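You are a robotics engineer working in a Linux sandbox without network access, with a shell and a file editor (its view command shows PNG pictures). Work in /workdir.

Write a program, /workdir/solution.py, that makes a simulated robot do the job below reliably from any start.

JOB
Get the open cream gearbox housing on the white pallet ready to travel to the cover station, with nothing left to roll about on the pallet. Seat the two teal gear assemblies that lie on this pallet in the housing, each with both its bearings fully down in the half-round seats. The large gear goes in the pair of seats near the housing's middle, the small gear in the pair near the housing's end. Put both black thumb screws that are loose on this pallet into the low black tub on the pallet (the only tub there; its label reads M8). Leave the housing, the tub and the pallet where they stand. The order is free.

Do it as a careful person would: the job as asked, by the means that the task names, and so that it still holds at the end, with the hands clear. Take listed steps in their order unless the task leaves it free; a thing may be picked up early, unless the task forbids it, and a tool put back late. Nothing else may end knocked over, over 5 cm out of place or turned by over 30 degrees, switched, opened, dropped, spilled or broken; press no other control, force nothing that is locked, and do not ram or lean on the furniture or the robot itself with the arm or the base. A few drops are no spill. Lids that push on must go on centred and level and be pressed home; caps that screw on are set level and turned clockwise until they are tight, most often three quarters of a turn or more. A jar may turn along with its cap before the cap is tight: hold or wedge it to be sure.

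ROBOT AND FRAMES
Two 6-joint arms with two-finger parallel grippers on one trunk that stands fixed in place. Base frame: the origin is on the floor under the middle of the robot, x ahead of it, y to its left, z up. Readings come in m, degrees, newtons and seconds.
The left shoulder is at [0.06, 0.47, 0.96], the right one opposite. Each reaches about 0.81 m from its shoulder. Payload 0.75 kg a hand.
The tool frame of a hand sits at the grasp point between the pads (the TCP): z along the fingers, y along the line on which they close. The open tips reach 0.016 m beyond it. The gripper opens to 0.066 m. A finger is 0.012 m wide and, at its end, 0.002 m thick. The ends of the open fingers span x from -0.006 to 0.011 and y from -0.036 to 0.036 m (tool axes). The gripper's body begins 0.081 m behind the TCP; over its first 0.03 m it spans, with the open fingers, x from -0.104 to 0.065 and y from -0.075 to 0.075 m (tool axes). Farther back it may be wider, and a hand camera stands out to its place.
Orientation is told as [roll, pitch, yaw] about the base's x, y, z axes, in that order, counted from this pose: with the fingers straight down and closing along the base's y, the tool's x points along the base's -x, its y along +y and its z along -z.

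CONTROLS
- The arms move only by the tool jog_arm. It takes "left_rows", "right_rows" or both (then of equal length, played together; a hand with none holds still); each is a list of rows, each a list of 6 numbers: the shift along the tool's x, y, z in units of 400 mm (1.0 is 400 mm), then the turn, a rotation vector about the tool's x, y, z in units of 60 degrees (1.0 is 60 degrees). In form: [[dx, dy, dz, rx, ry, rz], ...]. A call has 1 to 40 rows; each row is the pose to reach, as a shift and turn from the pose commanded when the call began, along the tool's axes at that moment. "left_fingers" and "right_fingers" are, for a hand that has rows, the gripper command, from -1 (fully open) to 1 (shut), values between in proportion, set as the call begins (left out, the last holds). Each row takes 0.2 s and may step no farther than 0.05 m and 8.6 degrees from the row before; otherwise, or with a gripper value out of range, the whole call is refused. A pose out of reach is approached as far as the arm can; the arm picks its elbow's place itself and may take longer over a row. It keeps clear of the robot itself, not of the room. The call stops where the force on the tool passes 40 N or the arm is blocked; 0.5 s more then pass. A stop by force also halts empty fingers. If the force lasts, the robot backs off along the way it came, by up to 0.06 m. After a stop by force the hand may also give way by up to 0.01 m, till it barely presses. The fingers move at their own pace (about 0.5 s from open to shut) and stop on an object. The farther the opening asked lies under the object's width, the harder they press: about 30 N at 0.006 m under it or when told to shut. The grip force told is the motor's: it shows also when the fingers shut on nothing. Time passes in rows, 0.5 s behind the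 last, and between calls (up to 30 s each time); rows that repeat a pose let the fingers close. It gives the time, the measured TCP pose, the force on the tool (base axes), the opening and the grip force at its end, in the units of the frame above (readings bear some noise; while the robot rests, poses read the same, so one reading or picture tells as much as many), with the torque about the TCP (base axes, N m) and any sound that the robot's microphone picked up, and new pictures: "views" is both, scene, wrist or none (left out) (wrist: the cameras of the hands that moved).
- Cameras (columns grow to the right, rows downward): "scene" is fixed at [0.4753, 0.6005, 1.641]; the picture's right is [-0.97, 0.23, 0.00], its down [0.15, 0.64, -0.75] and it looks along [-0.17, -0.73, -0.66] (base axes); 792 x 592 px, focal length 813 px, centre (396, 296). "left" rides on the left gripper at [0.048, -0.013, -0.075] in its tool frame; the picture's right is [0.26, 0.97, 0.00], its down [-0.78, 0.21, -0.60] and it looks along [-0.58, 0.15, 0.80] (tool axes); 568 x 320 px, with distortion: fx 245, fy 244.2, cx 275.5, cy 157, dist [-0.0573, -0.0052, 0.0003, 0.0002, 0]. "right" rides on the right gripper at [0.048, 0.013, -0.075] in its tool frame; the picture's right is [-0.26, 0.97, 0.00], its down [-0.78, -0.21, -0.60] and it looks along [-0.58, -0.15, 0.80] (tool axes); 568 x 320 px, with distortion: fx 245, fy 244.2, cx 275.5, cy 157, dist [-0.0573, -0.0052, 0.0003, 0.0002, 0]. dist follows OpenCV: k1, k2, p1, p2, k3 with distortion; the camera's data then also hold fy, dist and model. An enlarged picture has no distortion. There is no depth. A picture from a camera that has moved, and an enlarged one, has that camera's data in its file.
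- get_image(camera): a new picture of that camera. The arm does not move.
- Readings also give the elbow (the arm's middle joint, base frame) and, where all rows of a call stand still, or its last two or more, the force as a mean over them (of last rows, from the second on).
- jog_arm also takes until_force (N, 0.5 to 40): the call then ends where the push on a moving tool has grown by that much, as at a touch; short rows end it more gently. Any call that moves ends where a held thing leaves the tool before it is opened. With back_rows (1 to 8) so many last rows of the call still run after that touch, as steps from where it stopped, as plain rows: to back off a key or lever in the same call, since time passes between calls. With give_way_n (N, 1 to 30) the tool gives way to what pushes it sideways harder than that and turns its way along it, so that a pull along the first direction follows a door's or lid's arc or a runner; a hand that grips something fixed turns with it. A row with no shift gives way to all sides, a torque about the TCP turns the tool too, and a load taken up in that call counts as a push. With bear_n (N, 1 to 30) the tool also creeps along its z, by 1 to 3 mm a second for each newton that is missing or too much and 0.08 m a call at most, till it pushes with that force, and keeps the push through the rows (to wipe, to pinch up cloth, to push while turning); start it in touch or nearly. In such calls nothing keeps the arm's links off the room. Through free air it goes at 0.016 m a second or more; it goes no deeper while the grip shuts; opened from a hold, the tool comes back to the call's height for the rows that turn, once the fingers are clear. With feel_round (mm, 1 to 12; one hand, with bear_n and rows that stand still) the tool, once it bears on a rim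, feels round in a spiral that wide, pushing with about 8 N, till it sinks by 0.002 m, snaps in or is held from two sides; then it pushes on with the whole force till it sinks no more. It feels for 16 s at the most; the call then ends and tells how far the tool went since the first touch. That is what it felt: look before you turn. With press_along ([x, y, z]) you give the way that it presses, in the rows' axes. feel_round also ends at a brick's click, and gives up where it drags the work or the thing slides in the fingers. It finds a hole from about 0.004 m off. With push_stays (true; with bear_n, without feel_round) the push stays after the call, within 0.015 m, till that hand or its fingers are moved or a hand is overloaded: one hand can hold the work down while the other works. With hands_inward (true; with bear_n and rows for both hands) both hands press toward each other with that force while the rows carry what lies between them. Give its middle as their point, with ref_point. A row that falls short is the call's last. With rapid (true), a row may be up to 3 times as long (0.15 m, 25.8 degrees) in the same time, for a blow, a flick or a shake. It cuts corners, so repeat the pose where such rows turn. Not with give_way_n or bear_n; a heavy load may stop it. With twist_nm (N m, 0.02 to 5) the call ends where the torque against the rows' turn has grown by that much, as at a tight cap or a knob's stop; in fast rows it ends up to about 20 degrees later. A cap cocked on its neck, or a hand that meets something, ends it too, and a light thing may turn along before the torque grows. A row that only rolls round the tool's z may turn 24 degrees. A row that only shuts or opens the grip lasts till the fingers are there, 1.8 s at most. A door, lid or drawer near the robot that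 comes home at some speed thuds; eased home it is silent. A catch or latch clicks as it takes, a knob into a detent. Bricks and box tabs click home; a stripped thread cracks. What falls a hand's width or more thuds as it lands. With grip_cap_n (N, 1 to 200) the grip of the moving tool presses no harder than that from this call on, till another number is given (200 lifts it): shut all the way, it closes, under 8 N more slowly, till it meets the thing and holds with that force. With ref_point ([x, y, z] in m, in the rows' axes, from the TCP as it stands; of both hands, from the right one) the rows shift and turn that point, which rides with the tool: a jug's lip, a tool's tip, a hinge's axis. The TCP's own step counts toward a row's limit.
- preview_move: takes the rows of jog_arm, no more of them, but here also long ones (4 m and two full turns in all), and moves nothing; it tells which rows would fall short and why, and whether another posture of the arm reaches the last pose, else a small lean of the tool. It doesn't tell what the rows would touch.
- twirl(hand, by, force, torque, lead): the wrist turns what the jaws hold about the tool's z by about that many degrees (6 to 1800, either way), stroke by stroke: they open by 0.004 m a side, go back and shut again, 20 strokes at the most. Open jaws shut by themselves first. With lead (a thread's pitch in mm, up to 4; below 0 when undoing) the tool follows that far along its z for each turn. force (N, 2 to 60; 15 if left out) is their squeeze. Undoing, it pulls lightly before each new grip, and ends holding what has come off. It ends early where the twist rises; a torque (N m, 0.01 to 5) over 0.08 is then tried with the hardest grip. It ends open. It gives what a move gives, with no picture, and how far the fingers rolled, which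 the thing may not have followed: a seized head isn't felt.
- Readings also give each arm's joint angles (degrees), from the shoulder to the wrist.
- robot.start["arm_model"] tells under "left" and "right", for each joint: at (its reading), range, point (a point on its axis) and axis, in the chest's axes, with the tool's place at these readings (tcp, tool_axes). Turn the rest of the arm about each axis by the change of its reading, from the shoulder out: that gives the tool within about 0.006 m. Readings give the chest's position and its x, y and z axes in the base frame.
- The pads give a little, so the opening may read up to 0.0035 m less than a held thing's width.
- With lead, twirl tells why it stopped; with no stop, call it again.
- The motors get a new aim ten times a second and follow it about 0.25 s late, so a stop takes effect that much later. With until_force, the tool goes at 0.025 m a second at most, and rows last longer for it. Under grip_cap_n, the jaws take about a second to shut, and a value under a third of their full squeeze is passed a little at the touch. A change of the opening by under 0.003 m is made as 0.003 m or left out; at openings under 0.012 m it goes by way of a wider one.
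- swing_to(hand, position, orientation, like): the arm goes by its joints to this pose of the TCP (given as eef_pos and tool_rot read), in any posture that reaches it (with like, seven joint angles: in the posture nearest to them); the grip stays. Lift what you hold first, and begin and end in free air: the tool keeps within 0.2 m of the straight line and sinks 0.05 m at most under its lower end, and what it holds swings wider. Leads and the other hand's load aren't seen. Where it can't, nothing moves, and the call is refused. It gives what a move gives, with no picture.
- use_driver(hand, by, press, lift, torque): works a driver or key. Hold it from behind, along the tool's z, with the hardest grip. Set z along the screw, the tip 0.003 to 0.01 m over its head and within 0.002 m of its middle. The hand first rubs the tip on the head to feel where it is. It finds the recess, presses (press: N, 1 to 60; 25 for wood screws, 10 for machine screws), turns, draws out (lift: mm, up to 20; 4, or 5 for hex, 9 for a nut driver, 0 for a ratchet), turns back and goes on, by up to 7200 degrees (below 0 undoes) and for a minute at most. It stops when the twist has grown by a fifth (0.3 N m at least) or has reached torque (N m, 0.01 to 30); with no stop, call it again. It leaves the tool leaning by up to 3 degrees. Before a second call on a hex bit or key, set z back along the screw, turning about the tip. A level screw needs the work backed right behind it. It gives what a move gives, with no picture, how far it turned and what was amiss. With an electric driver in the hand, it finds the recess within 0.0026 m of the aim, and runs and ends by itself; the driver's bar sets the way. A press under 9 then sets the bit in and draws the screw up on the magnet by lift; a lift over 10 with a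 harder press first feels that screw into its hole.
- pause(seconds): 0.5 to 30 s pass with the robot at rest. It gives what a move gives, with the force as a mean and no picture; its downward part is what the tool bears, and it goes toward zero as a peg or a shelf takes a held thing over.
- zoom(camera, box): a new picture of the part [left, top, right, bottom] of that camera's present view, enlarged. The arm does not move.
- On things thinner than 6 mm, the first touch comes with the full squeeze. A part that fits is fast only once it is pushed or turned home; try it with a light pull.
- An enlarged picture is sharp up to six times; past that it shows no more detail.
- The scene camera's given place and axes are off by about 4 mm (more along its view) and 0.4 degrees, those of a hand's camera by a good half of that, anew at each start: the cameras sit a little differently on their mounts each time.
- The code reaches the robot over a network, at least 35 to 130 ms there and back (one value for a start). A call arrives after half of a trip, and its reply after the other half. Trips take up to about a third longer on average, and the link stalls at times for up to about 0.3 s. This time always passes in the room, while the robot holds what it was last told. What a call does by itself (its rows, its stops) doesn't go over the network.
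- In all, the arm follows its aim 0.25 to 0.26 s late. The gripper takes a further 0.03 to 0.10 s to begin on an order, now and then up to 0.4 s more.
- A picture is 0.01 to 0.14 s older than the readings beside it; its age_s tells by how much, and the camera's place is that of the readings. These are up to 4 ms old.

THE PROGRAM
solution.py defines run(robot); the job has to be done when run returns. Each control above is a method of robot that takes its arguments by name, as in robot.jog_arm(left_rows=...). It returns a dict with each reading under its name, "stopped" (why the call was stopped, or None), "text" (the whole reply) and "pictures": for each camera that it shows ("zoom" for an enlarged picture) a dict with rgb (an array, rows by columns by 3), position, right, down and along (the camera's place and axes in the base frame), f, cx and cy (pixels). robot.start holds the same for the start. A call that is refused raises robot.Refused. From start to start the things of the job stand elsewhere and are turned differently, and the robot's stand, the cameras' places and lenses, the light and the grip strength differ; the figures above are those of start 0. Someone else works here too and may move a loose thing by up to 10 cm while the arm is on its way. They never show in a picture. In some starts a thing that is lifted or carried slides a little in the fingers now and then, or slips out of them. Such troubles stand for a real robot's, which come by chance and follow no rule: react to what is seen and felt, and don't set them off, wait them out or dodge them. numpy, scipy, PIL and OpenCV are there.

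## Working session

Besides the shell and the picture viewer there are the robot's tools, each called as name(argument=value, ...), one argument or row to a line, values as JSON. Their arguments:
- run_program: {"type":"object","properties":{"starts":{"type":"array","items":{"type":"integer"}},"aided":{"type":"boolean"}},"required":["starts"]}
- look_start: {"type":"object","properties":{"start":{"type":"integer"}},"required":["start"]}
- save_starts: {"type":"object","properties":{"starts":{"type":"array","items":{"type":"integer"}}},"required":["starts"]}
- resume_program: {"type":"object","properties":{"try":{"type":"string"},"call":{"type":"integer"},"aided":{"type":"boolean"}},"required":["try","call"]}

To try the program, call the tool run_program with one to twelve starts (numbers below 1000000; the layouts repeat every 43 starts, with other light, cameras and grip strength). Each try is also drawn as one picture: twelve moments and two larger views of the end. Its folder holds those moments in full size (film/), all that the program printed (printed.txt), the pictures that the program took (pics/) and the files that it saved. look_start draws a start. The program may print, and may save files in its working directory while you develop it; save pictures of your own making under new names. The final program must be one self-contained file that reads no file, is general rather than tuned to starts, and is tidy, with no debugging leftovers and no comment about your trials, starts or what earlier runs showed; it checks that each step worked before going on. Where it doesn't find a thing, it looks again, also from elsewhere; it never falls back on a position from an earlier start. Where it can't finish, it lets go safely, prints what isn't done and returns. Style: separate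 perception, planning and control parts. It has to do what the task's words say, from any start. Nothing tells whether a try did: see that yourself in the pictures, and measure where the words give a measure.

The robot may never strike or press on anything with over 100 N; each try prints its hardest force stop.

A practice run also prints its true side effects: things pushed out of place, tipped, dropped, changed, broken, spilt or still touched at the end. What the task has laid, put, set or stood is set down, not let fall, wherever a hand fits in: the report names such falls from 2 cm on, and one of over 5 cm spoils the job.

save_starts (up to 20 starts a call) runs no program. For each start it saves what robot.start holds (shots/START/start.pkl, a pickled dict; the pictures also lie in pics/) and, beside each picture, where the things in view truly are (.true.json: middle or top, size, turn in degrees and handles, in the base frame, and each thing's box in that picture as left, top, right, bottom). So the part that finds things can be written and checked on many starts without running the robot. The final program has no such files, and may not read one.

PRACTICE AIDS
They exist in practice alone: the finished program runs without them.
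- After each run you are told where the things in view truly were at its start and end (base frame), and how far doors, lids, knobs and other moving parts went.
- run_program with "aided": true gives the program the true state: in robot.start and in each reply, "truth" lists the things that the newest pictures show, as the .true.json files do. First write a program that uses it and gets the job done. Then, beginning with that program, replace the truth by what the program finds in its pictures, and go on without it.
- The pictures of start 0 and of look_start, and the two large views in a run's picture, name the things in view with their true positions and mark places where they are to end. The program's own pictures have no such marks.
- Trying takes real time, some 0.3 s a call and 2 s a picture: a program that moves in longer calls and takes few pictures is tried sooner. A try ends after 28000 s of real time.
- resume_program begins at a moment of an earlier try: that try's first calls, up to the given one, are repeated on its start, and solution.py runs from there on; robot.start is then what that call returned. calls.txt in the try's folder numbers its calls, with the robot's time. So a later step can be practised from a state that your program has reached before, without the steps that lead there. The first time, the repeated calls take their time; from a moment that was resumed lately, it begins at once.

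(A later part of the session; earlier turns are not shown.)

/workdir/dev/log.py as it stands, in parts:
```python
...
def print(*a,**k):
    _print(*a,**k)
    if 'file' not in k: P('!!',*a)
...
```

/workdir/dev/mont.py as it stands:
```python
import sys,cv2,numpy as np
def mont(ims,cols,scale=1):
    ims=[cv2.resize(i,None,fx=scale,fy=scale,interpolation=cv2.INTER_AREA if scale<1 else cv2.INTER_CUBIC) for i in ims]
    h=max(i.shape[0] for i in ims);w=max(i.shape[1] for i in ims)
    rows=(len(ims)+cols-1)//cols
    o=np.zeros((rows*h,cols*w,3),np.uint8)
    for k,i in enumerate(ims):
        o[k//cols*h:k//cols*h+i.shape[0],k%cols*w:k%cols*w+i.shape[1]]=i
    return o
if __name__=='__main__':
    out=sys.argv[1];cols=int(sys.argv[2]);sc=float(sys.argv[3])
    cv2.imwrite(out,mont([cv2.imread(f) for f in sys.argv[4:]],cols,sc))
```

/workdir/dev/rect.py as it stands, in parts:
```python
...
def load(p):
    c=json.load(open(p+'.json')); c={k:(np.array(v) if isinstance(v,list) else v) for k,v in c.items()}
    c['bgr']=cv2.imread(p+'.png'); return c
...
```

```bash
cd /workdir && cat dev/cal.py dev/cal2.py dev/fr.py dev/e6.py dev/mv.py dev/t5.py dev/tab.py; ls runs runs/010*; cat runs/010_start4/log.txt | head -150
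```

```text
from t5 import *
import glob
def tool_of(r,h): return pose_of(r[h+'_eef_pos'],Rotation.from_euler('xyz',r[h+'_tool_rot'],degrees=True).as_matrix()@DOWN)
def collect(d,i):
    st=pickle.load(open(f'shots/{i}/start.pkl','rb')); B=bodies_from_truth(truth(i)); a=arms_of(i)[0]
    mount=inverse(tool_of(st,'left'))@camera_pose(st['pictures']['left']); D=[]
    V=[View(loadpic(f[:-4])) for f in sorted(glob.glob(d+'/pics/*zoom.png'))]
    sh=[]
    for v in V:
        f=fit_near(v,Body(Fingertips(.066),v.pose@inverse(mount)),[],spread_of(3,.25),14)
        if f.share>.75: sh.append(apply(inverse(f.pose),v.eye)-mount[:3,3])
    print('shifts',len(sh),np.median(sh,0)*1000,np.std(sh,0)*1000); place=shifted(mount,np.median(sh,0))
    for k,v in enumerate(V):
        R=v.pose@inverse(mount); w=World(); a.offset=Offset(); w.belief.add(a.offset,spread_of(10,3.5))
        for b in allb(B): w.add(Body(b.shape,b.pose),spread_of(.4,.2))
        v.mount(a.offset,R,place); seen=w.observe(v,finger_bodies(R,.066))
        C=w.belief.covariance[:6,:6]
        print(k,[b.shape.name[:3] for b in seen],a.offset.change*([1000]*3+[1/DEG]*3),np.sqrt(np.diag(C))*([1000]*3+[1/DEG]*3),'clear %.0f'%(1000*clearance(apply(R,hand_points(.066)),allb(B),.1)))
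        if any(b.shape is HOUSING for b in seen): D.append((R,a.offset.change.copy(),C.copy()))
    return a,D
if __name__=='__main__':
    np.set_printoptions(precision=1)
    pickle.dump([collect('runs/011_start%d'%i,i)[1] for i in(0,13)],open('dev/cal.pkl','wb'))
from t5 import *
DD=pickle.load(open('dev/cal.pkl','rb')); a=arms_of(0)[0]; S=np.array([1000]*3+[1/DEG]*3)
def toolb(R):
    B=np.zeros((6,6)); B[:3,:3]=B[3:,3:]=R[:3,:3]; return B
def grav(R):
    up,fo,h,p=a.links(R); hand=a.hand*R[:3,2]; J=a.jacobian(R)
    t=lambda v,ax: np.cross(v,-Z)@ax
    tau=[t(up*.8+fo*.5+hand*.2,h),t(fo*.5+hand*.2,h),t(hand*.2,unit(fo)),t(hand*.2,p)]
    return np.stack([J[:,k+1]*tau[k]*5 for k in range(4)],1)
M={'const':lambda R:np.eye(6),'joint':lambda R:a.jacobian(R),'tool':toolb,'joint+toolrot':lambda R:np.hstack([a.jacobian(R),toolb(R)[:,3:5]]),
 'joint+tool':lambda R:np.hstack([a.jacobian(R),toolb(R)[:,:5]]),'joint+base':lambda R:np.hstack([a.jacobian(R),np.eye(6)[:,:3]]),
 'joint+grav':lambda R:np.hstack([a.jacobian(R),grav(R)]),'joint+tool+base':lambda R:np.hstack([a.jacobian(R),toolb(R)[:,:5],np.eye(6)[:,:3]]),
 'const+tool':lambda R:np.hstack([np.eye(6),toolb(R)])}
for D in(DD[0],DD[1][:13]):
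  for n,m in M.items():
    A=np.vstack([m(R) for R,_,_ in D]); y=np.concatenate([o for _,o,_ in D]); w=np.tile(S*[1,1,1,3,3,3],len(D))
    x=np.linalg.lstsq(A*w[:,None],y*w,rcond=1e-6)[0]; r=(y-A@x).reshape(-1,6)*S
    print('%-16s'%n,np.sqrt((r**2).mean(0)),(x[:6]/DEG).round(1) if 'joint' in n else '',(x[6:]*1000).round(1))
from t5 import *
np.set_printoptions(precision=2,suppress=True,linewidth=220,floatmode='fixed',sign=' ')
A={a.name:a for a in arms_of(4)}
for s in(4,13):
  D=pickle.load(open(f'runs/012_start{s}/cal.pkl','rb'))
  for d in D:
    a=A[d['hand']]; R=d['reported']; M=changed(R,difference(R,d['aim'])/2); d['lag']=np.linalg.solve(a.jacobian(M),difference(R,d['aim']))/DEG
    up,fo,h,p=a.links(R); d['ext']=np.array([np.cross(v,-Z)@h for v in(up,fo,a.hand*R[:3,2])])
    if d['stop']: print('STOP',d['tag'])
  for k,d in enumerate(D):
    if d['tag']=='hold':
        L=np.array([e['lag'] for e in D[k-2:k]]); print(s,d['hand'][0],d['ext'],'mid',L.mean(0),'half',abs(L[0]-L[1])/2,'creep %.2f'%abs(d['lag']-L[1]).max())
  if s==4:
   for j in range(3):
    E=[d for d in D if d['tag']=='j%d'%j]; q=np.array([d['q'] for d in E])[:,[0,1,3,4,5,6]]
    print('j',j,'q  ',(q[:,j]-q[0,j]).round(1).tolist()); print('    lag',[round(float(d['lag'][j]),2) for d in E]); print('  others range',np.ptp(q,axis=0))

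import pickle
def run(robot):
    job=Job(robot); rng=np.random.default_rng(int(robot.start['pictures']['scene']['f'])); out=[]
    for h in job.hands: h.aim=h.reported
    def raw(h,poses,tag):
        P=[h.aim]
        for p in poses:
            d=difference(P[-1],p); c=1+int(max(norm(d[:3])/.045,norm(d[3:])/(7.5*DEG))); P+=[changed(P[-1],d*(k+1)/c) for k in range(c)]
        for k in range(1,len(P),24):
            steps=np.reshape([difference(h.aim,p) for p in P[k:k+24]],(-1,2,3))
            r=robot.jog_arm(**{h.name+'_rows':(steps@h.aim[:3,:3]/[[.4],[60*DEG]]).reshape(-1,6).tolist()})
            h._read(r); h.aim=P[k:k+24][-1]
            out.append(dict(tag=tag,hand=h.name,aim=h.aim,reported=h.reported,force=r[h.name+'_ft_force'],torque=r[h.name+'_torque'],q=r[h.name+'_joint angles'],stop=r['stopped'],n=len(poses)))
            if r['stopped']: h.aim=h.reported; return
    def trav(h,goal,tag): raw(h,h.arm.glide(h.aim,goal,.025)+[goal],tag)
    def park(h): trav(h,h.arm.posed(h.arm.shoulder+[.16,np.sign(h.arm.shoulder[1])*.12,.17]),'park')
    try:
      park(job.hands[1])
      for h in job.hands:
        a=h.arm; n=0; s=np.sign(a.shoulder[1])
        while n<(10 if h.name=='left' else 6):
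            p=np.array([rng.uniform(.28,.62),s*rng.uniform(-.1,.25),rng.uniform(1.08,1.12)])
            t=a.posed(p,-rng.uniform(0,55)*DEG*rotation((a.heading(p)+rng.uniform(-.6,.6))*Z)@Y,rng.uniform(-150,150)*DEG)
            if a.strain(t)>1: continue
            trav(h,t,'go'); n+=1; J=a.jacobian(t)
            d=rng.choice([-1,1],6)*np.array([1.5,2.2,3,2,2,2])*DEG
            for sg in(1,-1,1): raw(h,[changed(t,J@d*sg*x) for x in(0,.5,1,1)],'swing')
            raw(h,[changed(t,J@d)],'hold')
        if h.name=='left':
            t=a.within_reach(a.posed(np.array([.395,-.07,1.1]),[-45*DEG,0,0],149*DEG),.04); trav(h,t,'go')
            for j in(0,1,2):
                base=h.aim; J=a.jacobian(base); top=[1.5,2.7,3.][j]
                for x in list(np.linspace(0,top,5)[1:])+list(np.linspace(top,-top,17)[1:])+list(np.linspace(-top,top/2,13)[1:])+[0]:
                    raw(h,[changed(base,J[:,j]*x*DEG)],'j%d'%j)
        park(h)
    finally: pickle.dump(out,open('cal.pkl','wb'))
from lib import *
from t5 import arms_of
import re
d=sys.argv[1]; REC,M=pickle.load(open(d+'/rec.pkl','rb')); A={a.name:a for a in arms_of(4)}
np.set_printoptions(precision=2,suppress=True,linewidth=220,floatmode='fixed',sign=' ')
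for k,(h,a,g,b,l0,l1,need,n,load) in enumerate(M):
    if not int(sys.argv[2])<=k<int(sys.argv[3]): continue
    J=A[h].jacobian(g); ask=np.linalg.solve(J,difference(a,g))/DEG; sh=np.linalg.solve(J,difference(b,g))/DEG
    print(k,h[0],'%2d'%n,' | '.join('%6.2f %5.2f %5.2f'%(ask[j],sh[j],l1[j]/DEG) for j in range(5)),(load or '')[:5])
from lib import *
from tab import truth
def arms_of(i):
    st=pickle.load(open(f'/workdir/shots/{i}/start.pkl','rb'))
    return [Arm(h,st['arm_model'][h],np.array(st['chest position'])) for h in('left','right')]
def desc(a,g):
    if g is None: return '   --   '
    t=a.attitude(g.tool); return '%4.1f l%2d t%4d r%2d z%2d'%(g.cost,norm(t[3:6])/DEG,t[6]/DEG,1000*a.spare(g.tool),1000*((g.tool@g.hold)[2,3]-.92))
if __name__=='__main__':
  for i in map(int,sys.argv[1:]):
    B=bodies_from_truth(truth(i)); A=arms_of(i); t0=time.time(); H=B['housing']; out=[]
    marks=np.array([b.position[:2] for b in allb(B)])
    for s in B['screws']:
        obs=[b for b in allb(B) if b is not s]; sp=free_spots(obs,H,marks)
        t=plan_transfer(A,s,floor_of(B['tub']),sp,obs)
        out.append('s %s%s %4.1f %s'%(t.arm.name[0],'R' if t.place in sp else ' ',t.cost,desc(t.arm,t.rest)))
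    obs=[H,B['tub']]
    for n,m in(('small','large'),('large','small')):
        st=[seat_of(H,B[m].shape)]*(n=='small')
        t=plan_transfer(A,B[n],seat_of(H,B[n].shape),st,obs+[B[m]])
        u=plan_transfer(A,B[m],seat_of(H,B[m].shape),[],obs+[Body(B[n].shape,seat_of(H,B[n].shape).pose)])
        out.append('%s %s%s %4.1f %4.1f'%(n[0].upper(),t.arm.name[0],'R' if t.place in st else ' ',t.cost,u.cost))
    print(i,' | '.join(out),'%.0fs'%(time.time()-t0),len(sp),flush=True)
import json,pickle,glob,numpy as np
def truth(i):
    th={}
    for c in ['scene','left','right']:
        for t in json.load(open(f'/workdir/shots/{i}/pics/000_{c}.true.json'))['things']:
            if t['name'] in('track roller',):continue
            k=(t['name'],tuple(t.get('centre',t.get('top'))))
            if k not in th: th[k]=t
    return list(th.values())
if __name__=='__main__':
  for i in range(32):
    s=pickle.load(open(f'shots/{i}/start.pkl','rb'))
    T=truth(i)
    def g(n): return [t for t in T if t['name']==n and t.get('centre',[0,0])[1]>-.4]
    def f(n): return ' '.join('(%.3f %.3f %4d%s)'%(t['centre'][0],t['centre'][1],t['yaw'],'' if not t['tilt'] else ' T%d'%t['tilt']) for t in g(n))
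    print(i,'H',f('gearbox housing'),'S',f('small gear assembly'),'L',f('large gear assembly'),'T',f('parts tub'),'s',f('thumb screw'),g('gearbox housing')[0]['foot_top_z'][0], 'cam',np.round(s['pictures']['scene']['position'],2),int(s['pictures']['scene']['f']))
runs:
003_start0
003_start14
003_start4
004_start4
005_start1
005_start10
005_start4
006_start1
007_start4
008_start4
009_start4
009_start7
010_start4
011_start0
011_start13
012_start13
012_start4

runs/010_start4:
calls.txt
film
film.png
log.txt
pics
printed.txt
rec.pkl
solution.py
v00.jpg
v01.jpg
v02.jpg
v03.jpg
v04.jpg
v05.jpg
v06.jpg
v07.jpg
v08.jpg
v09.jpg
v10.jpg
v11.jpg
v12.jpg
v13.jpg
v14.jpg
v15.jpg
v16.jpg
v17.jpg
v18.jpg
v19.jpg
v20.jpg
v21.jpg
v22.jpg
v23.jpg
v24.jpg
v25.jpg
v26.jpg
v27.jpg
v28.jpg
v29.jpg
v30.jpg
v31.jpg
v32.jpg
v33.jpg
v34.jpg
v35.jpg
v36.jpg
v37.jpg
v38.jpg
v39.jpg
v40.jpg
v41.jpg
v42.jpg
v43.jpg
v44.jpg
v45.jpg
v46.jpg
v47.jpg
v48.jpg
v49.jpg
v50.jpg
v51.jpg
v52.jpg
v53.jpg
v54.jpg
  mv 25 miss [ 0.2 -0.6  0.8] 1.3deg |F|11 sp184 gap 66.1
  mv 24 miss [ 1.4  1.4 -2. ] 1.4deg |F|14 sp186 gap 66.1
== take thumb screw right t12
  mv 25 miss [-2.7  1.  -0.4] 0.4deg |F|16 sp140 gap 45.9
look 0 t26 thumb 0.88/76 [-0.4  1.6 -0.8] | thumb 1.00/43 [ 0.8 -0.5 -0.2] | housi 1.00/100 [  0.1  -8.3 -11.8]  off [-1.5  7.3  4.9  1.1 -2.6  0. ] 0.2s
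  mv  8 miss [-3.2 -0.9 -0.7] 0.7deg |F| 7 sp159 gap 45.9
look 1 t29 thumb 0.85/76 [ 1.2  2.8 -0.4] | thumb 0.96/45 [-0.6 -1.8  0.8] | housi 0.93/27 [ 0.4 -0.6  0.4]  off [-2.1  6.3  3.8  1.1 -2.9  0.4] 0.2s
  mv  4 miss [-2.  -3.3 -0.2] 0.5deg |F| 7 sp168 gap 45.9
  mv  2 miss [-0.  -4.  -3.5] 0.7deg |F| 8 sp169 gap 45.9
  mv  1 miss [-1.3 -0.5 -2.4] 0.3deg |F|14 sp167 gap 45.9
  mv  1 miss [-0.4 -0.2 -1.7] 0.2deg |F| 7 sp166 gap 45.9
look 2 t33 -thumb 0.81/25 [0.5 0.1 0.9] | thumb 0.94/46 [ 0.2 -0.8  0.6]  off [-2.3  7.2  3.2  1.2 -2.9  0.4] 0.1s
  mv  1 miss [ 1.1 -2.   2.6] 0.5deg |F|15 sp168 gap 45.9
  mv  1 miss [-0.8 -1.7  0.2] 0.4deg |F|10 sp168 gap 45.9
look 3 t36 *thumb 0.81/26 [-0.3 -1.5  0.4] | -thumb 0.75/30 [0.2 0.1 1.2]  off [-2.3  7.2  3.2  1.2 -2.9  0.4] 0.1s
  mv  4 miss [-0.1 -1.6 -2.9] 0.2deg |F| 9 sp156 gap 16.2
look 4 t38 *thumb 0.87/27 [-0.  -0.   0.1] | thumb 0.86/61 [-0.9  1.1  0.1] | housi 0.92/49 [ 0.2 -0.8  0.1]  off [-1.8  6.8  3.1  1.  -3.1  0.4] 0.2s
== put_screw thumb screw right t38
  rest 2.9 [  35.6   -5.4    0.  -136.2] [545.9 -87.  959.9] sp40 
  mv 57 miss [ 4.  -5.9  2.1] 0.6deg |F| 6 sp41 gap 16.2
look 5 t53 -*thumb 0.65/20 [-0.1 -0.3  1.7] | tub 1.00/109 [ 1.4 11.4  8.8] | housi 0.86/126 [-2.3 -2.7  1.3]  off [-1.4  3.3 -3.2 -1.9 -2.2 -1.9] 0.3s
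  rest 3.0 [  35.6   -5.4    0.  -136.2] [547.8 -85.6 959.8] sp39 
  mv 11 miss [ 4.5 -4.6  3. ] 0.7deg |F|18 sp27 gap 16.2
look 6 t57 -*thumb 0.69/24 [ 0.2 -0.5  1.8] | tub 0.91/112 [ 0.9 -1.7  0.3] | housi 0.68/52 [ 0.1 -0.5  1. ]  off [-2.4  4.1 -3.6 -1.3 -2.3 -2. ] 0.2s
  rest 3.0 [  35.6   -5.4    0.  -136.2] [547.8 -85.6 959.7] sp37 
  mv  3 miss [ 1.7 -2.7 -1.8] 0.4deg |F| 7 sp34 gap 16.2
  mv  1 miss [-0.4  0.4 -0.6] 0.2deg |F| 7 sp35 gap 16.2
  mv  1 miss [-0.9  0.1 -3.2] 0.2deg |F| 9 sp38 gap 16.2
  mv  1 miss [ 1.2 -3.1 -2.1] 0.5deg |F|22 sp37 gap 16.2
  mv  2 miss [-0.5 -0.5 -3.1] 0.5deg |F|12 sp34 gap 28.3
  mv  6 miss [ 4.6 -2.  -0.1] 0.6deg |F|23 sp36 gap 28.3
look 7 t65 tub 0.98/141 [ 0.4  2.3 -0.4] | housi 0.84/131 [-0.3 -1.   1.1] | -thumb 0.45/23 [-14.9  22.9  17.3]  off [-2.4  2.8 -3.2 -1.7 -2.2 -2.2] 0.3s
  mv 30 miss [-0.5 -8.3  4.2] 1.3deg |F| 8 sp172 gap 28.3
truth {'name': 'thumb screw', 'centre': [0.546, -0.126, 0.941], 'size': [0.018, 0.018, 0.034], 'yaw': -7.0, 'tilt': 180, 'foot_top_z': [0.924, 0.958]}
truth-belief small gear [0. 0. 0.]
truth-belief large gear [0. 0. 0.]
truth-belief thumb screw [ 0.6 -2.6  0.4]
truth-belief tub [-1.9 -1.5  0.2]
truth-belief thumb screw [ -1.8 -40.4   1.1]
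== take thumb screw right t72
  mv 31 miss [-0.1  5.4  0.5] 0.7deg |F|22 sp63 gap 46.2
look 8 t86 thumb 1.00/49 [  2.1 -13.5  -7.2]  off [-4.7 12.6  4.   0.2 -2.2 -1.2] 0.1s
  mv  8 miss [2.9 2.1 5. ] 0.8deg |F| 6 sp77 gap 46.2
look 9 t88 -small 0.78/25 [-0.5  0.6 -2.7] | thumb 1.00/47 [0.9 1.3 0.3]  off [-5.6 11.4  3.7  0.  -2.1 -0.8] 0.2s
  mv  4 miss [ 0.3 -2.   0.4] 0.6deg |F| 7 sp84 gap 46.2
  mv  1 miss [ 0.4 -0.3 -0.3] 0.6deg |F| 5 sp84 gap 46.2
look 10 t91 thumb 1.00/47 [0.9 0.9 1. ]  off [-6.5 10.5  2.6 -0.  -2.7 -0.5] 0.1s
look 11 t92 *thumb 0.93/40 [1.  0.2 0.4]  off [-6.5 10.5  2.6 -0.  -2.7 -0.5] 0.1s
  mv  4 miss [ 0.1 -3.9 -5.5] 1.4deg |F| 8 sp75 gap 16.5
  mv  1 miss [-1.1 -0.8  1. ] 0.3deg |F| 7 sp74 gap 16.5
look 12 t95 -*thumb 0.69/27 [-0.  -0.  -0.3] | -small 0.66/38 [-0.4 -2.1 -0.9] | housi 0.98/41 [-0.9  3.7  0.1]  off [-5.8  7.   2.9  0.5 -2.7 -0.4] 0.3s
== put_screw thumb screw right t95
  rest 4.1 [  28.2  -22.4    0.  -163.9] [592.9 -88.2 966.4] sp35 
  mv 72 miss [ 3.6 -8.7  6.2] 0.7deg |F| 7 sp50 gap 16.5
look 13 t115 -*thumb 0.62/24 [-0.1 -0.5  2. ] | -small 0.18/25 [  8.7  -4.9 -19.6] | large 0.75/48 [ 1.   2.6 -0.2] | tub 0.92/135 [-5.4  5.1  4.1] | housi 0.78/35 [ 1.6  1.5 -1.2] | -thumb 0.00/0 [ -2.1 -26.2  -6.8]  off [-1.8  4.   0.4 -1.1 -2.6 -1.3] 0.4s
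  rest 3.9 [  28.1  -22.5    0.  -163.9] [592.4 -89.3 966.4] sp40 
  mv  9 miss [ 3.2 -7.7 -3.7] 0.9deg |F|28 sp30 gap 16.5
look 14 t118 -*thumb 0.74/29 [-0.1 -0.5  2.5] | -large 0.72/26 [ 0.2 -0.  -0.2] | tub 0.95/86 [ 0.4 -0.5  0.6]  off [-2.2  4.6 -0.2 -1.3 -2.6 -1.5] 0.2s
  rest 3.9 [  28.1  -22.5    0.  -163.9] [592.4 -89.3 966.4] sp39 
  mv  3 miss [ 4.  -2.5  2.5] 1.0deg |F| 7 sp36 gap 16.5
  mv  2 miss [-0.2  1.8 -0.5] 0.2deg |F| 7 sp37 gap 16.5
  mv  1 miss [ 2.8 -2.4 -0.2] 0.3deg |F| 5 sp38 gap 16.5
  mv  2 miss [ 4.4 -0.9 -0.9] 1.1deg |F|18 sp33 gap 28.3
  mv  6 miss [-0.2 -2.8 -3.5] 0.7deg |F|25 sp56 gap 28.3
look 15 t126 small 0.89/32 [-1.9  2.1  1.3] | large 0.69/44 [1.1 0.7 1.6] | tub 0.94/148 [ 0.8  1.8 -2.5] | housi 0.84/31 [-0.7 -0.7  0.8] | -thumb 0.70/38 [ -0.5 -39.7  -9.3] | thumb 0.86/37 [-15.1 -22.3  -9. ]  off [-2.9  2.7  1.8 -1.2 -2.7 -1.6] 0.7s
  mv 36 miss [-1.5 -4.6  7.6] 1.9deg |F|13 sp176 gap 28.3
truth {'name': 'thumb screw', 'centre': [0.583, -0.102, 0.931], 'size': [0.018, 0.018, 0.034], 'yaw': 164.0, 'tilt': 76, 'foot_top_z': [0.915, 0.947]}
truth {'name': 'thumb screw', 'centre': [0.546, -0.125, 0.941], 'size': [0.018, 0.018, 0.034], 'yaw': -7.0, 'tilt': 180, 'foot_top_z': [0.924, 0.958]}
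truth-belief small gear [ 0.1 -0.3 -0. ]
truth-belief large gear [-0.2 -2.7 -0.2]
truth-belief thumb screw [5.4 9.3 0.6]
truth-belief tub [-1.7  0.1  0.2]
truth-belief thumb screw [-31.6 -13.7  10.6]
== take small gear left t136
  mv 29 miss [ 0.4 -3.5 -1.5] 0.5deg |F|19 sp110 gap 52.1
look 16 t143 small 0.78/293 [ 1.7  5.2 -5.7] | large 0.70/52 [-0.2 -0.4  1.1]  off [-2.3 -4.   5.1 -0.7  1.1  3.5] 0.3s
  mv  7 miss [ 0.2 -1.3 -2.5] 0.4deg |F| 8 sp120 gap 52.1
look 17 t146 small 0.76/238 [-1.2 -1.7  0.3] | -large 0.73/24 [0.2 0.1 0.7]  off [-1.4 -1.9  4.6 -1.2  0.9  3.7] 0.2s
  mv  4 miss [-0.7 -1.5 -1.8] 0.4deg |F| 7 sp124 gap 52.1
  mv  1 miss [-0.9  0.3 -0.4] 0.3deg |F| 8 sp126 gap 52.1
look 18 t149 small 0.76/206 [-0.5 -0.8  0.7]  off [-0.8 -0.8  3.7 -1.8  1.1  3.8] 0.2s
look 19 t150 *small 0.76/186 [-0.6 -0.3  0.5]  off [-0.8 -0.8  3.7 -1.8  1.1  3.8] 0.2s
  mv  4 miss [-1.9  0.4 -7. ] 0.4deg |F|12 sp117 gap 26.9
  mv  1 miss [-0.5 -0.9 -0.7] 0.2deg |F|12 sp114 gap 26.9
look 20 t153 *small 0.69/170 [-0.  -0.2  0.2] | large 0.78/29 [0.3 1.1 1.6]  off [-0.9 -1.5  3.  -1.5  1.3  3.6] 0.2s
== put_gear small gear left t153
  rest 1.4 [-45.3   0.6   0.  148.7] [395.1 -92.9 998.2] sp44 [ 29.  219.8 -28.   29.  220.7 -27.4]
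  mv 15 miss [-10.1   1.    8.1] 1.1deg |F|18 sp27 gap 26.9
look 21 t157 *small 0.64/155 [ 0.  -0.2 -0.4] | -housi 0.60/41 [ 1.7 -0.6  4. ]  off [-0.9 -1.5  3.  -1.5  1.3  3.6] 0.3s
  rest 1.4 [-45.3  -0.1   0.  148.8] [395.1 -92.9 998.2] sp45 [-9.4  2.2 56.7 -9.4  0.3 56.5]
  mv  3 miss [-4.8 -2.9  7.9] 1.3deg |F| 3 sp31 gap 26.9
look 22 t159 *small 0.72/170 [ 0.  -0.  -0.1] | housi 0.84/38 [ 2.6 -0.2  6.9]  off [-4.2 -1.5 -4.  -1.2  1.7  1.4] 0.3s
  rest 1.4 [-45.3  -0.9   0.  149.1] [395.2 -92.9 998.2] sp47 [-7.9 -0.1 38.2 -8.  -5.1 37.5]
  mv  3 miss [ 0.7  0.3 -1. ] 0.2deg |F|37 sp37 gap 26.9
  mv  1 miss [-1.2 -1.2  1.6] 0.5deg |F|35 sp40 gap 26.9
  mv  1 miss [-0.7  0.4 -3.5] 0.2deg |F|26 sp41 gap 26.9
  mv  1 miss [-1.3  1.1 -3.7] 0.5deg |F|12 sp41 gap 26.9
  mv  1 miss [-0.6 -0.8  7.7] 0.6deg |F| 7 sp42 gap 26.9
  mv  1 miss [1.6 0.5 2.1] 0.5deg |F|11 sp43 gap 26.9
  mv  1 miss [0.8 1.3 1.4] 0.7deg |F|21 sp43 gap 26.9
  mv  2 miss [ 0.1 -2.3  9.1] 1.1deg |F|14 sp45 gap 26.9
look 23 t166 *small 0.59/144 [ 0.2 -0.3  0.4] | -housi 0.71/35 [-2.8  5.1 -6.4]  off [-4.2 -1.5 -4.  -1.2  1.7  1.4] 0.2s
  bearings [ 1.4 -2.7  8.9  1.4 -2.4 10.8] False
  mv  4 miss [-0.4  1.4 -5.3] 0.7deg |F|31 sp35 gap 26.9
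  mv  1 miss [-0.7  0.1  3. ] 0.3deg |F|27 sp32 gap 26.9
  rest 1.4 [-45.3   0.    0.  149.1] [395.2 -92.9 998.2] sp46 [ 0.7 -2.5 40.4  0.7 -2.3 42.8]
  mv  1 miss [-1.3 -1.   2. ] 0.3deg |F|35 sp31 gap 26.9
look 24 t169 *small 0.59/146 [0.2 0.  0.4] | -housi 0.69/31 [0.7 1.3 1.9]  off [-4.2 -1.5 -4.  -1.2  1.7  1.4] 0.3s
  rest 1.4 [-45.3  -0.2   0.  148.9] [395.2 -92.9 998.2] sp46 [ 0.1 -0.5 41.   0.1 -0.6 40.1]
  mv  1 miss [ 0.3  0.1 -2.8] 0.6deg |F|34 sp31 gap 26.9
look 25 t170 *small 0.68/165 [-0.1 -0.1 -0.2] | -housi 0.44/24 [ 8.4  0.  -2. ]  off [-4.2 -1.5 -4.  -1.2  1.7  1.4] 0.3s
  rest 1.4 [-45.3   0.2   0.  148.9] [395.2 -92.9 998.2] sp45 [ 1.1  0.1 35.2  1.1  0.7 34.9]
  mv  1 miss [ 0.7  0.9 -6.2] 0.3deg |F|29 sp33 gap 26.9
look 26 t172 *small 0.66/164 [-0.1 -0.   0.1] | -housi 0.45/27 [ 8.3  1.2 -2. ]  off [-4.2 -1.5 -4.  -1.2  1.7  1.4] 0.2s
!! Setback: the small gear would not go down.
== put_gear small gear left t172
  rest 0.2 [-18.4  -0.2   0.  133.9] [423.  128.2 944. ] sp111 [ -31.  -218.7   86.3  -31.1 -220.    86.1]
  mv 15 miss [-3.7  0.3 -3.8] 0.8deg |F|15 sp95 gap 26.9
look 27 t176 *small 0.69/166 [-0.4 -0.1  1.1] | large 0.77/37 [ -2.   -2.5 -11.7]  off [-5.  -2.6  1.8 -1.7 -0.4  2.9] 0.3s
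  rest 0.2 [-18.4   0.2   0.  133.5] [423.  128.2 944. ] sp105 [-2.6 -2.  50.3 -2.7  1.1 53.9]
  mv  3 miss [-4.3  0.8  1.6] 0.3deg |F|23 sp92 gap 26.9
look 28 t177 *small 0.70/169 [ 0.  0. -0.] | -large 0.71/27 [-1.7 -0.5  0.7]  off [-5.  -2.6  1.8 -1.7 -0.4  2.9] 0.2s
  rest 0.2 [-18.4   0.2   0.  133.6] [423.  128.2 944. ] sp105 [-3.5  1.5 39.4 -3.5  1.6 39.7]
  mv  1 miss [-1.  -0.7  0.7] 0.3deg |F|24 sp90 gap 26.9
look 29 t178 *small 0.69/166 [-0.  -0.   0.1] | -large 0.52/22 [-1.2 -0.8 -3.2]  off [-5.  -2.6  1.8 -1.7 -0.4  2.9] 0.2s
  rest 0.2 [-18.4   0.2   0.  133.6] [423.  128.2 944. ] sp105 [-0.4 -0.4 38.7 -0.4 -0.3 38.9]
  mv  1 miss [-0.2  0.  -1. ] 0.3deg |F|24 sp88 gap 26.9
look 30 t179 *small 0.72/172 [ 0.  0. -0.] | large 0.81/30 [-0.8 -0.5  0.1]  off [-4.4 -2.4  1.3 -1.7 -0.5  3. ] 0.2s
  rest 0.2 [-18.4   0.2   0.  133.6] [423.  128.2 944. ] sp105 [ 1.3  0.6 36.3  1.3  0.9 35.8]
  mv  1 miss [ 0.6  0.3 -0.6] 0.2deg |F|12 sp88 gap 26.9
look 31 t180 *small 0.69/166 [ 0.   0.  -0.1] | -large 0.72/28 [-0.9 -0.1  0.7]  off [-4.4 -2.4  1.3 -1.7 -0.5  3. ] 0.2s
!! Setback: the small gear would not go down.
  mv 29 miss [-0.6  4.7 -5.9] 2.0deg |F|17 sp187 gap 26.9
truth {'name': 'thumb screw', 'centre': [0.583, -0.101, 0.931], 'size': [0.018, 0.018, 0.034], 'yaw': 165.0, 'tilt': 76, 'foot_top_z': [0.916, 0.947]}
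truth {'name': 'thumb screw', 'centre': [0.546, -0.124, 0.941], 'size': [0.018, 0.018, 0.034], 'yaw': -7.0, 'tilt': 180, 'foot_top_z': [0.924, 0.958]}
truth-belief large gear [-0.2 -1.6 -0.2]
truth-belief thumb screw [ 5.4 10.3  0.7]
truth-belief tub [-1.7  1.   0.2]
truth-belief thumb screw [-31.6 -12.7  10.7]
== take small gear left t188
  mv  5 miss [-1.5  2.4 -2.4] 0.8deg |F|17 sp114 gap 51.8
look 32 t190 -*small 0.03/8 [ 4.3 -4.6 -1.7] | -small 0.11/22 [-25.9  13.1  -6.8]  off [-4.4 -2.4  1.3 -1.7 -0.5  3. ] 0.4s
!! Setback: the small gear is not where it was.
== put_gear small gear left t190
  rest 0.4 [-1.5  3.1  0.  -1.6] [ 225.  595. 1091.] sp180 [-2.4  3.  74.4 -2.4  3.6 75.7]
  mv  5 miss [-3.6 -0.5  9.8] 1.5deg |F|18 sp133 gap 51.8
look 33 t192 -*small 0.02/6 [-22.    8.1   7.9]  off [-4.4 -2.4  1.3 -1.7 -0.5  3. ] 0.3s
  rest 0.4 [-1.5  3.1  0.  -1.6] [ 225.  595. 1091.] sp180 [-1.1 -2.4 58.5 -1.1 -2.5 59. ]
  mv  3 miss [-1.4  0.4  6.6] 0.8deg |F|12 sp144 gap 51.8
look 34 t194 -*small 0.04/9 [11.4 -9.8 -1.7]  off [-4.4 -2.4  1.3 -1.7 -0.5  3. ] 0.3s
```

```bash
cd /workdir && python dev/mont.py /tmp/m1.jpg 3 0.62 runs/010_start4/v{16,18,20,21,22,23,24,25,26}.jpg; ls runs/010_start4/*.jpg | wc -l
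```

```text
55
```

View /tmp/m1.jpg

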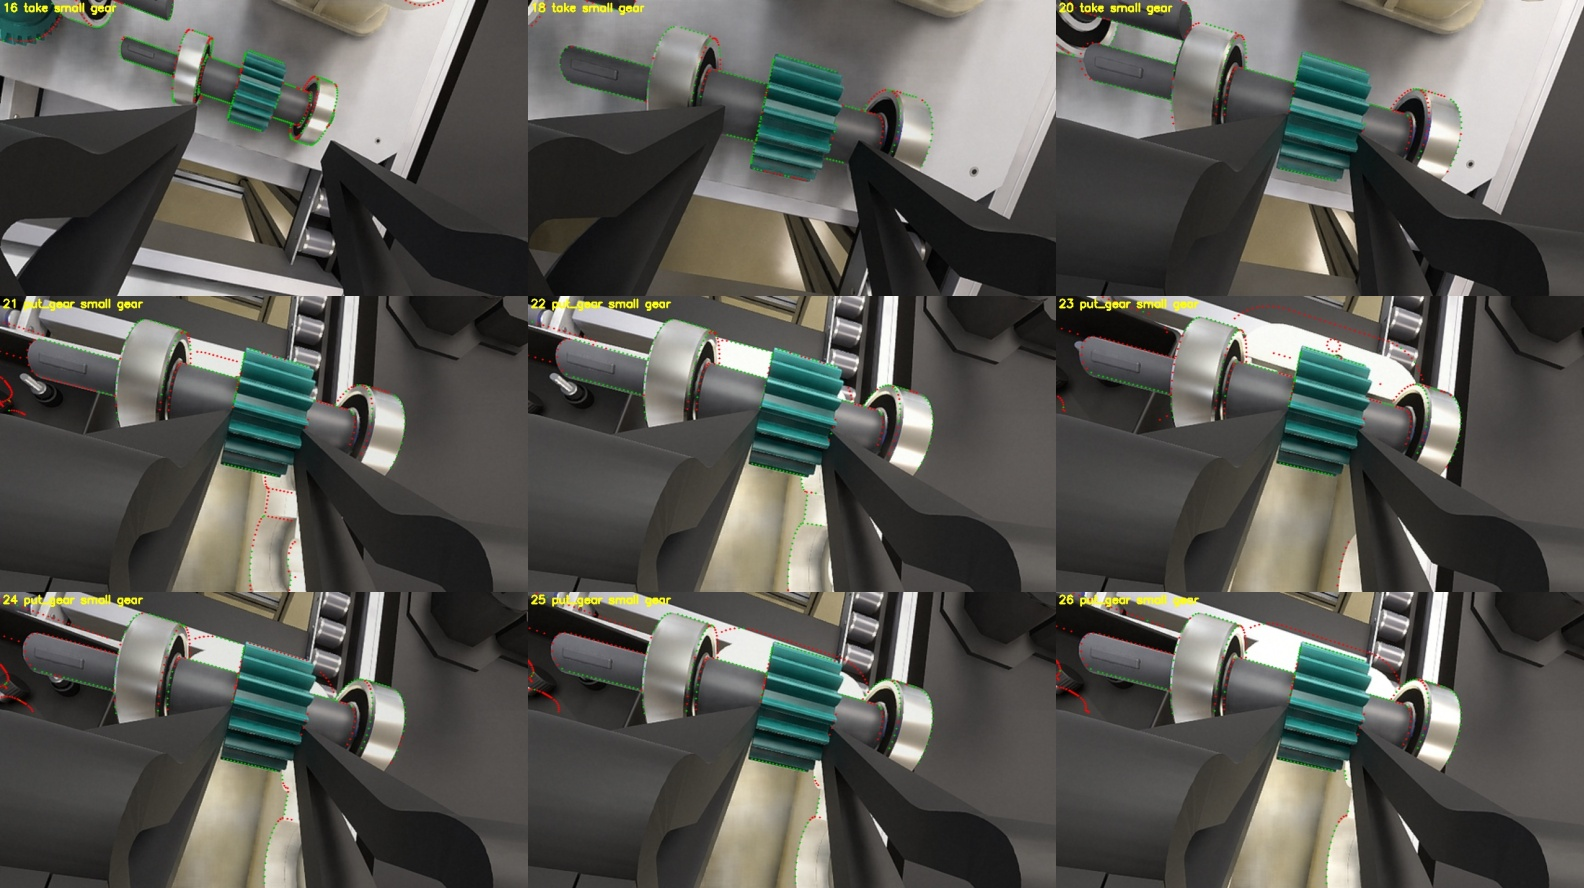

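View /workdir/start0/pics/000_scene.png

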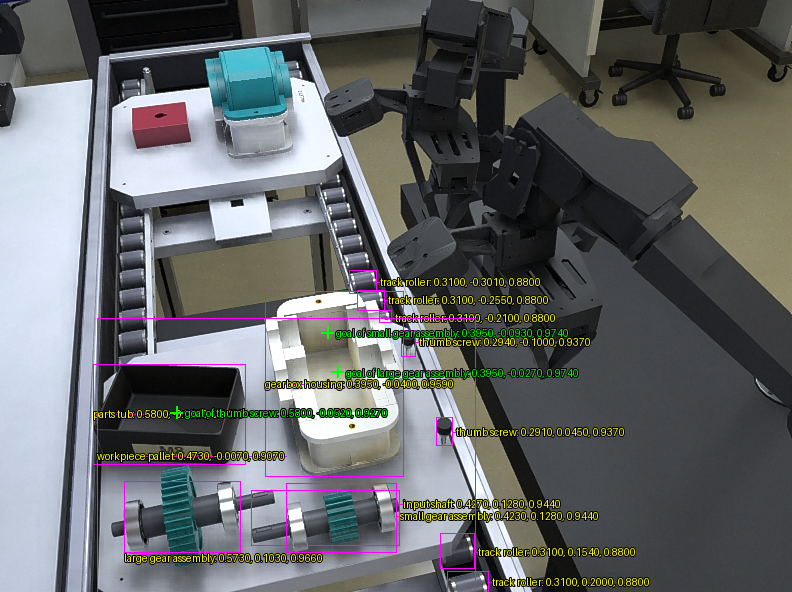

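```bash
cd /workdir && python dev/fr.py 2>&1 | cut -c1-200; python - <<'E'
import pickle
for i in range(0,32,3):
    s=pickle.load(open(f'/workdir/shots/{i}/start.pkl','rb')); print(i,s['left_eef_pos'],s['left_tool_rot'],s['right_eef_pos'],s['right_tool_rot'],s['chest position'])
E
```

```text
4 l [ 0.16  0.30  0.04] mid [-0.21 -0.02 -0.87  0.43  0.22 -0.02] half [ 0.11  0.89  0.83  0.19  0.42  0.12] creep 0.10
4 l [ 0.06  0.30  0.10] mid [ 0.36 -0.03 -0.79 -0.55  0.28  0.82] half [ 0.09  0.91  0.41  0.10  0.39  0.14] creep 0.04
4 l [ 0.20  0.29  0.11] mid [-0.19 -1.22  0.77  0.67 -0.47 -0.36] half [ 0.22  1.26  0.51  0.38  0.18  0.32] creep 0.12
4 l [ 0.23  0.30  0.14] mid [-0.06 -1.02  0.12  0.27 -0.16 -0.34] half [ 0.09  1.16  0.09  0.02  0.01  0.02] creep 0.15
4 l [ 0.08  0.29  0.13] mid [-0.46 -0.56 -0.02  0.81 -0.36 -0.70] half [ 0.33  0.95  0.58  0.05  0.21  0.05] creep 0.07
4 l [ 0.14  0.30  0.14] mid [-0.10 -0.13 -0.61  0.66  0.12 -0.20] half [ 0.09  0.94  0.73  0.20  0.18  0.39] creep 0.08
4 l [ 0.11  0.30  0.14] mid [ 0.06 -0.44 -0.17  0.26 -0.11  0.05] half [ 0.15  1.15  0.57  0.88  0.16  0.61] creep 0.06
4 l [ 0.11  0.30  0.12] mid [-0.21 -0.50 -0.21  0.50  0.14  0.03] half [ 0.12  0.98  0.36  0.10  0.12  0.29] creep 0.18
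4 l [ 0.10  0.30  0.14] mid [-0.20 -0.31 -0.23  0.67  0.01 -0.57] half [ 0.11  1.29  0.87  0.02  0.44  0.37] creep 0.11
4 l [ 0.13  0.30  0.12] mid [-0.02 -0.46 -0.41 -0.12  0.18  0.30] half [ 0.26  1.19  0.49  0.00  0.18  0.00] creep 0.07
4 r [ 0.10  0.30  0.11] mid [ 0.20 -0.50  0.33 -0.25 -0.40  0.18] half [ 0.31  1.02  0.50  0.03  0.21  0.10] creep 0.10
4 r [ 0.02  0.30  0.08] mid [ 0.10  0.20 -0.66 -0.49  0.20  0.15] half [ 0.00  0.69  0.36  0.15  0.32  0.35] creep 0.14
4 r [ 0.11  0.30  0.13] mid [ 0.20 -0.24 -0.21 -0.57 -0.02  0.08] half [ 0.03  1.06  0.45  0.09  0.18  0.11] creep 0.21
4 r [ 0.08  0.30  0.11] mid [ 0.11 -0.23 -0.31 -0.00  0.26 -0.05] half [ 0.16  0.98  0.26  0.32  0.13  0.29] creep 0.03
4 r [-0.05  0.30  0.15] mid [ 0.60  0.36 -0.74 -1.11 -0.10  0.96] half [ 0.15  0.79  0.63  0.36  0.37  0.07] creep 0.08
4 r [ 0.20  0.29  0.11] mid [ 0.28 -1.23  0.78 -0.65 -0.55 -0.06] half [ 0.07  0.85  0.23  0.17  0.20  0.28] creep 0.07
j 0 q   [0.0, -0.5, -0.7, -1.3, -1.3, -1.1, -0.9, -0.8, -0.5, -0.2, -0.2, 0.1, 0.3, 0.6, 0.7, 0.8, 0.9, 1.2, 1.5, 1.6, 1.6, 1.5, 1.3, 1.1, 1.0, 0.9, 0.6, 0.4, 0.2, 0.1, -0.1, -0.3, 0.2]
    lag [-0.0, -0.1, 0.09, -0.14, -0.36, -0.28, -0.3, -0.48, -0.31, -0.16, -0.36, -0.3, -0.29, -0.14, -0.18, -0.32, -0.4, -0.29, -0.21, -0.2, -0.01, 0.0, -0.01, -0.08, 0.1, 0.11, 0.0, 0.05, 0.06, 0.08
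  others range [ 2.90  0.50  0.70  0.60  0.70  0.50]
j 1 q   [0.0, 0.6, 1.5, 2.3, 2.4, 2.4, 2.4, 2.4, 2.4, 2.4, 2.4, 2.3, 1.6, 1.3, 1.3, 0.8, 0.4, 0.2, -0.4, -0.6, -0.7, -0.7, -0.7, -0.7, -0.7, -0.7, -0.7, -0.6, -0.5, -0.3, 0.3, 0.5, 0.6]
    lag [0.56, 0.58, 0.53, 0.4, -0.1, -0.5, -0.8, -1.19, -1.55, -1.92, -2.2, -2.56, -2.15, -2.19, -2.44, -2.23, -2.21, -2.34, -2.1, -2.08, -1.7, -1.38, -1.11, -0.81, -0.48, -0.15, 0.14, 0.38, 0.7, 0.7
  others range [ 0.20  3.10  0.90  0.70  0.90  0.70]
j 2 q   [0.0, 0.7, 1.3, 1.8, 1.8, 1.8, 1.2, 1.0, 0.9, 0.9, 0.0, -0.2, -0.9, -1.0, -1.8, -1.9, -2.0, -2.7, -2.8, -3.6, -3.5, -3.0, -2.9, -2.7, -2.2, -2.1, -1.1, -0.8, -0.7, -0.1, 0.1, 0.6, -0.1]
    lag [0.24, 0.21, 0.4, 0.63, 0.26, 0.04, 0.3, 0.12, -0.24, -0.5, -0.09, -0.11, 0.06, -0.28, -0.01, -0.07, -0.44, -0.07, -0.32, -0.13, 0.36, 0.2, 0.51, 0.75, 0.55, 0.72, 0.39, 0.42, 0.67, 0.29, 0.44
  others range [ 0.10  0.20  5.40  0.60  0.50  0.80]
13 l [ 0.06  0.30  0.04] mid [-0.27 -0.12 -0.04  0.28  0.06 -0.03] half [ 0.03  0.69  0.62  0.25  0.28  0.07] creep 0.06
13 l [ 0.10  0.30  0.07] mid [-0.31 -0.52  0.07  0.70 -0.29 -0.43] half [ 0.19  0.87  0.35  0.11  0.16  0.15] creep 0.04
13 l [ 0.20  0.29  0.10] mid [-0.21 -0.82  0.20  0.76 -0.17 -0.22] half [ 0.17  1.35  0.97  0.14  0.52  0.26] creep 0.10
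13 l [ 0.12  0.30  0.15] mid [ 0.02 -0.73  0.38 -0.13 -0.43  0.07] half [ 0.18  0.82  0.88  0.21  0.40  0.24] creep 0.10
13 l [ 0.11  0.30  0.11] mid [-0.10 -0.40 -0.22  0.41 -0.00 -0.02] half [ 0.12  0.85  0.22  0.07  0.04  0.17] creep 0.12
13 l [ 0.00  0.30  0.09] mid [-0.17  0.03  0.22  0.06 -0.56  0.08] half [ 0.06  0.85  0.34  0.29  0.33  0.23] creep 0.12
13 l [ 0.11  0.30  0.10] mid [ 0.06 -0.35 -0.06 -0.23 -0.19  0.03] half [ 0.07  1.04  0.57  0.09  0.21  0.32] creep 0.14
13 l [ 0.11  0.30  0.12] mid [-0.21 -0.53 -0.07  0.51 -0.40  0.04] half [ 0.19  0.99  0.42  0.12  0.16  0.12] creep 0.12
13 l [ 0.07  0.29  0.13] mid [-0.15 -0.20 -0.15  0.64 -0.19 -0.24] half [ 0.19  0.70  0.52  0.11  0.05  0.09] creep 0.15
13 l [ 0.16  0.30  0.12] mid [ 0.03 -0.29 -0.25 -0.05 -0.13 -0.16] half [ 0.01  0.92  0.57  0.21  0.19  0.15] creep 0.08
13 r [ 0.21  0.30  0.12] mid [-0.10 -1.30 -0.70  0.62  0.18 -0.31] half [ 0.15  1.44  0.68  0.26  0.41  0.21] creep 0.16
13 r [ 0.10  0.30  0.05] mid [-0.34 -1.06  0.18  0.57 -0.37 -0.23] half [ 0.03  0.97  0.36  0.18  0.29  0.16] creep 0.02
13 r [-0.05  0.30  0.13] mid [-0.01 -0.39 -0.14  0.32 -0.17  0.33] half [ 0.00  0.86  0.35  0.15  0.09  0.12] creep 0.22
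13 r [ 0.02  0.29  0.13] mid [-0.50 -0.58 -0.18  1.26 -0.55 -0.90] half [ 0.08  1.00  0.34  0.20  0.24  0.34] creep 0.12
13 r [ 0.05  0.30  0.09] mid [-0.42 -0.77 -0.18  0.61 -0.44 -0.25] half [ 0.11  1.14  0.19  0.09  0.33  0.08] creep 0.09
13 r [ 0.05  0.30  0.08] mid [-0.48 -0.53 -0.64  0.71 -0.08 -0.73] half [ 0.02  0.87  0.38  0.00  0.33  0.08] creep 0.08
0 [0.2553, 0.1393, 1.1599] [0.6, 0.2, 0.0] [0.277, -0.0861, 1.1595] [-0.5, 0.4, 0.1] [0.0, -0.0001, 0.9599]
3 [0.2699, 0.1075, 1.1599] [0.6, 0.4, 0.0] [0.2775, -0.0852, 1.1606] [-0.6, 0.3, 0.0] [0.0, -0.0001, 0.9601]
6 [0.2543, 0.1392, 1.1594] [0.6, 0.4, 0.0] [0.3005, -0.4701, 1.1586] [-0.2, 0.3, -0.1] [0.0001, 0.0, 0.9599]
9 [0.2614, 0.1272, 1.1595] [0.6, 0.3, -0.1] [0.2713, -0.1029, 1.1592] [-0.6, 0.3, 0.0] [-0.0, -0.0001, 0.9602]
12 [0.281, 0.2166, 1.1614] [0.4, 0.3, 0.0] [0.3007, -0.4699, 1.1586] [0.0, 0.3, -0.1] [-0.0001, -0.0001, 0.9599]
15 [0.2816, 0.2155, 1.1604] [0.5, 0.4, 0.0] [0.3004, -0.4702, 1.1582] [-0.1, 0.4, 0.1] [0.0002, -0.0001, 0.9601]
18 [0.2969, 0.194, 1.1605] [0.4, 0.3, 0.0] [0.3006, -0.4705, 1.1583] [-0.1, 0.4, -0.2] [-0.0001, 0.0, 0.9601]
21 [0.2571, 0.1342, 1.1598] [0.5, 0.4, -0.1] [0.2778, -0.0838, 1.1597] [-0.5, 0.3, 0.0] [-0.0, 0.0001, 0.9602]
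24 [0.2649, 0.1199, 1.1595] [0.6, 0.3, 0.0] [0.2605, -0.1282, 1.1595] [-0.6, 0.4, 0.0] [0.0, -0.0, 0.96]
27 [0.2604, 0.1288, 1.16] [0.5, 0.3, -0.1] [0.2686, -0.1104, 1.1596] [-0.6, 0.2, 0.1] [-0.0, 0.0001, 0.96]
30 [0.298, 0.1919, 1.161] [0.4, 0.5, -0.1] [0.2663, -0.1159, 1.1604] [-0.6, 0.3, 0.0] [-0.0001, -0.0001, 0.9599]
```

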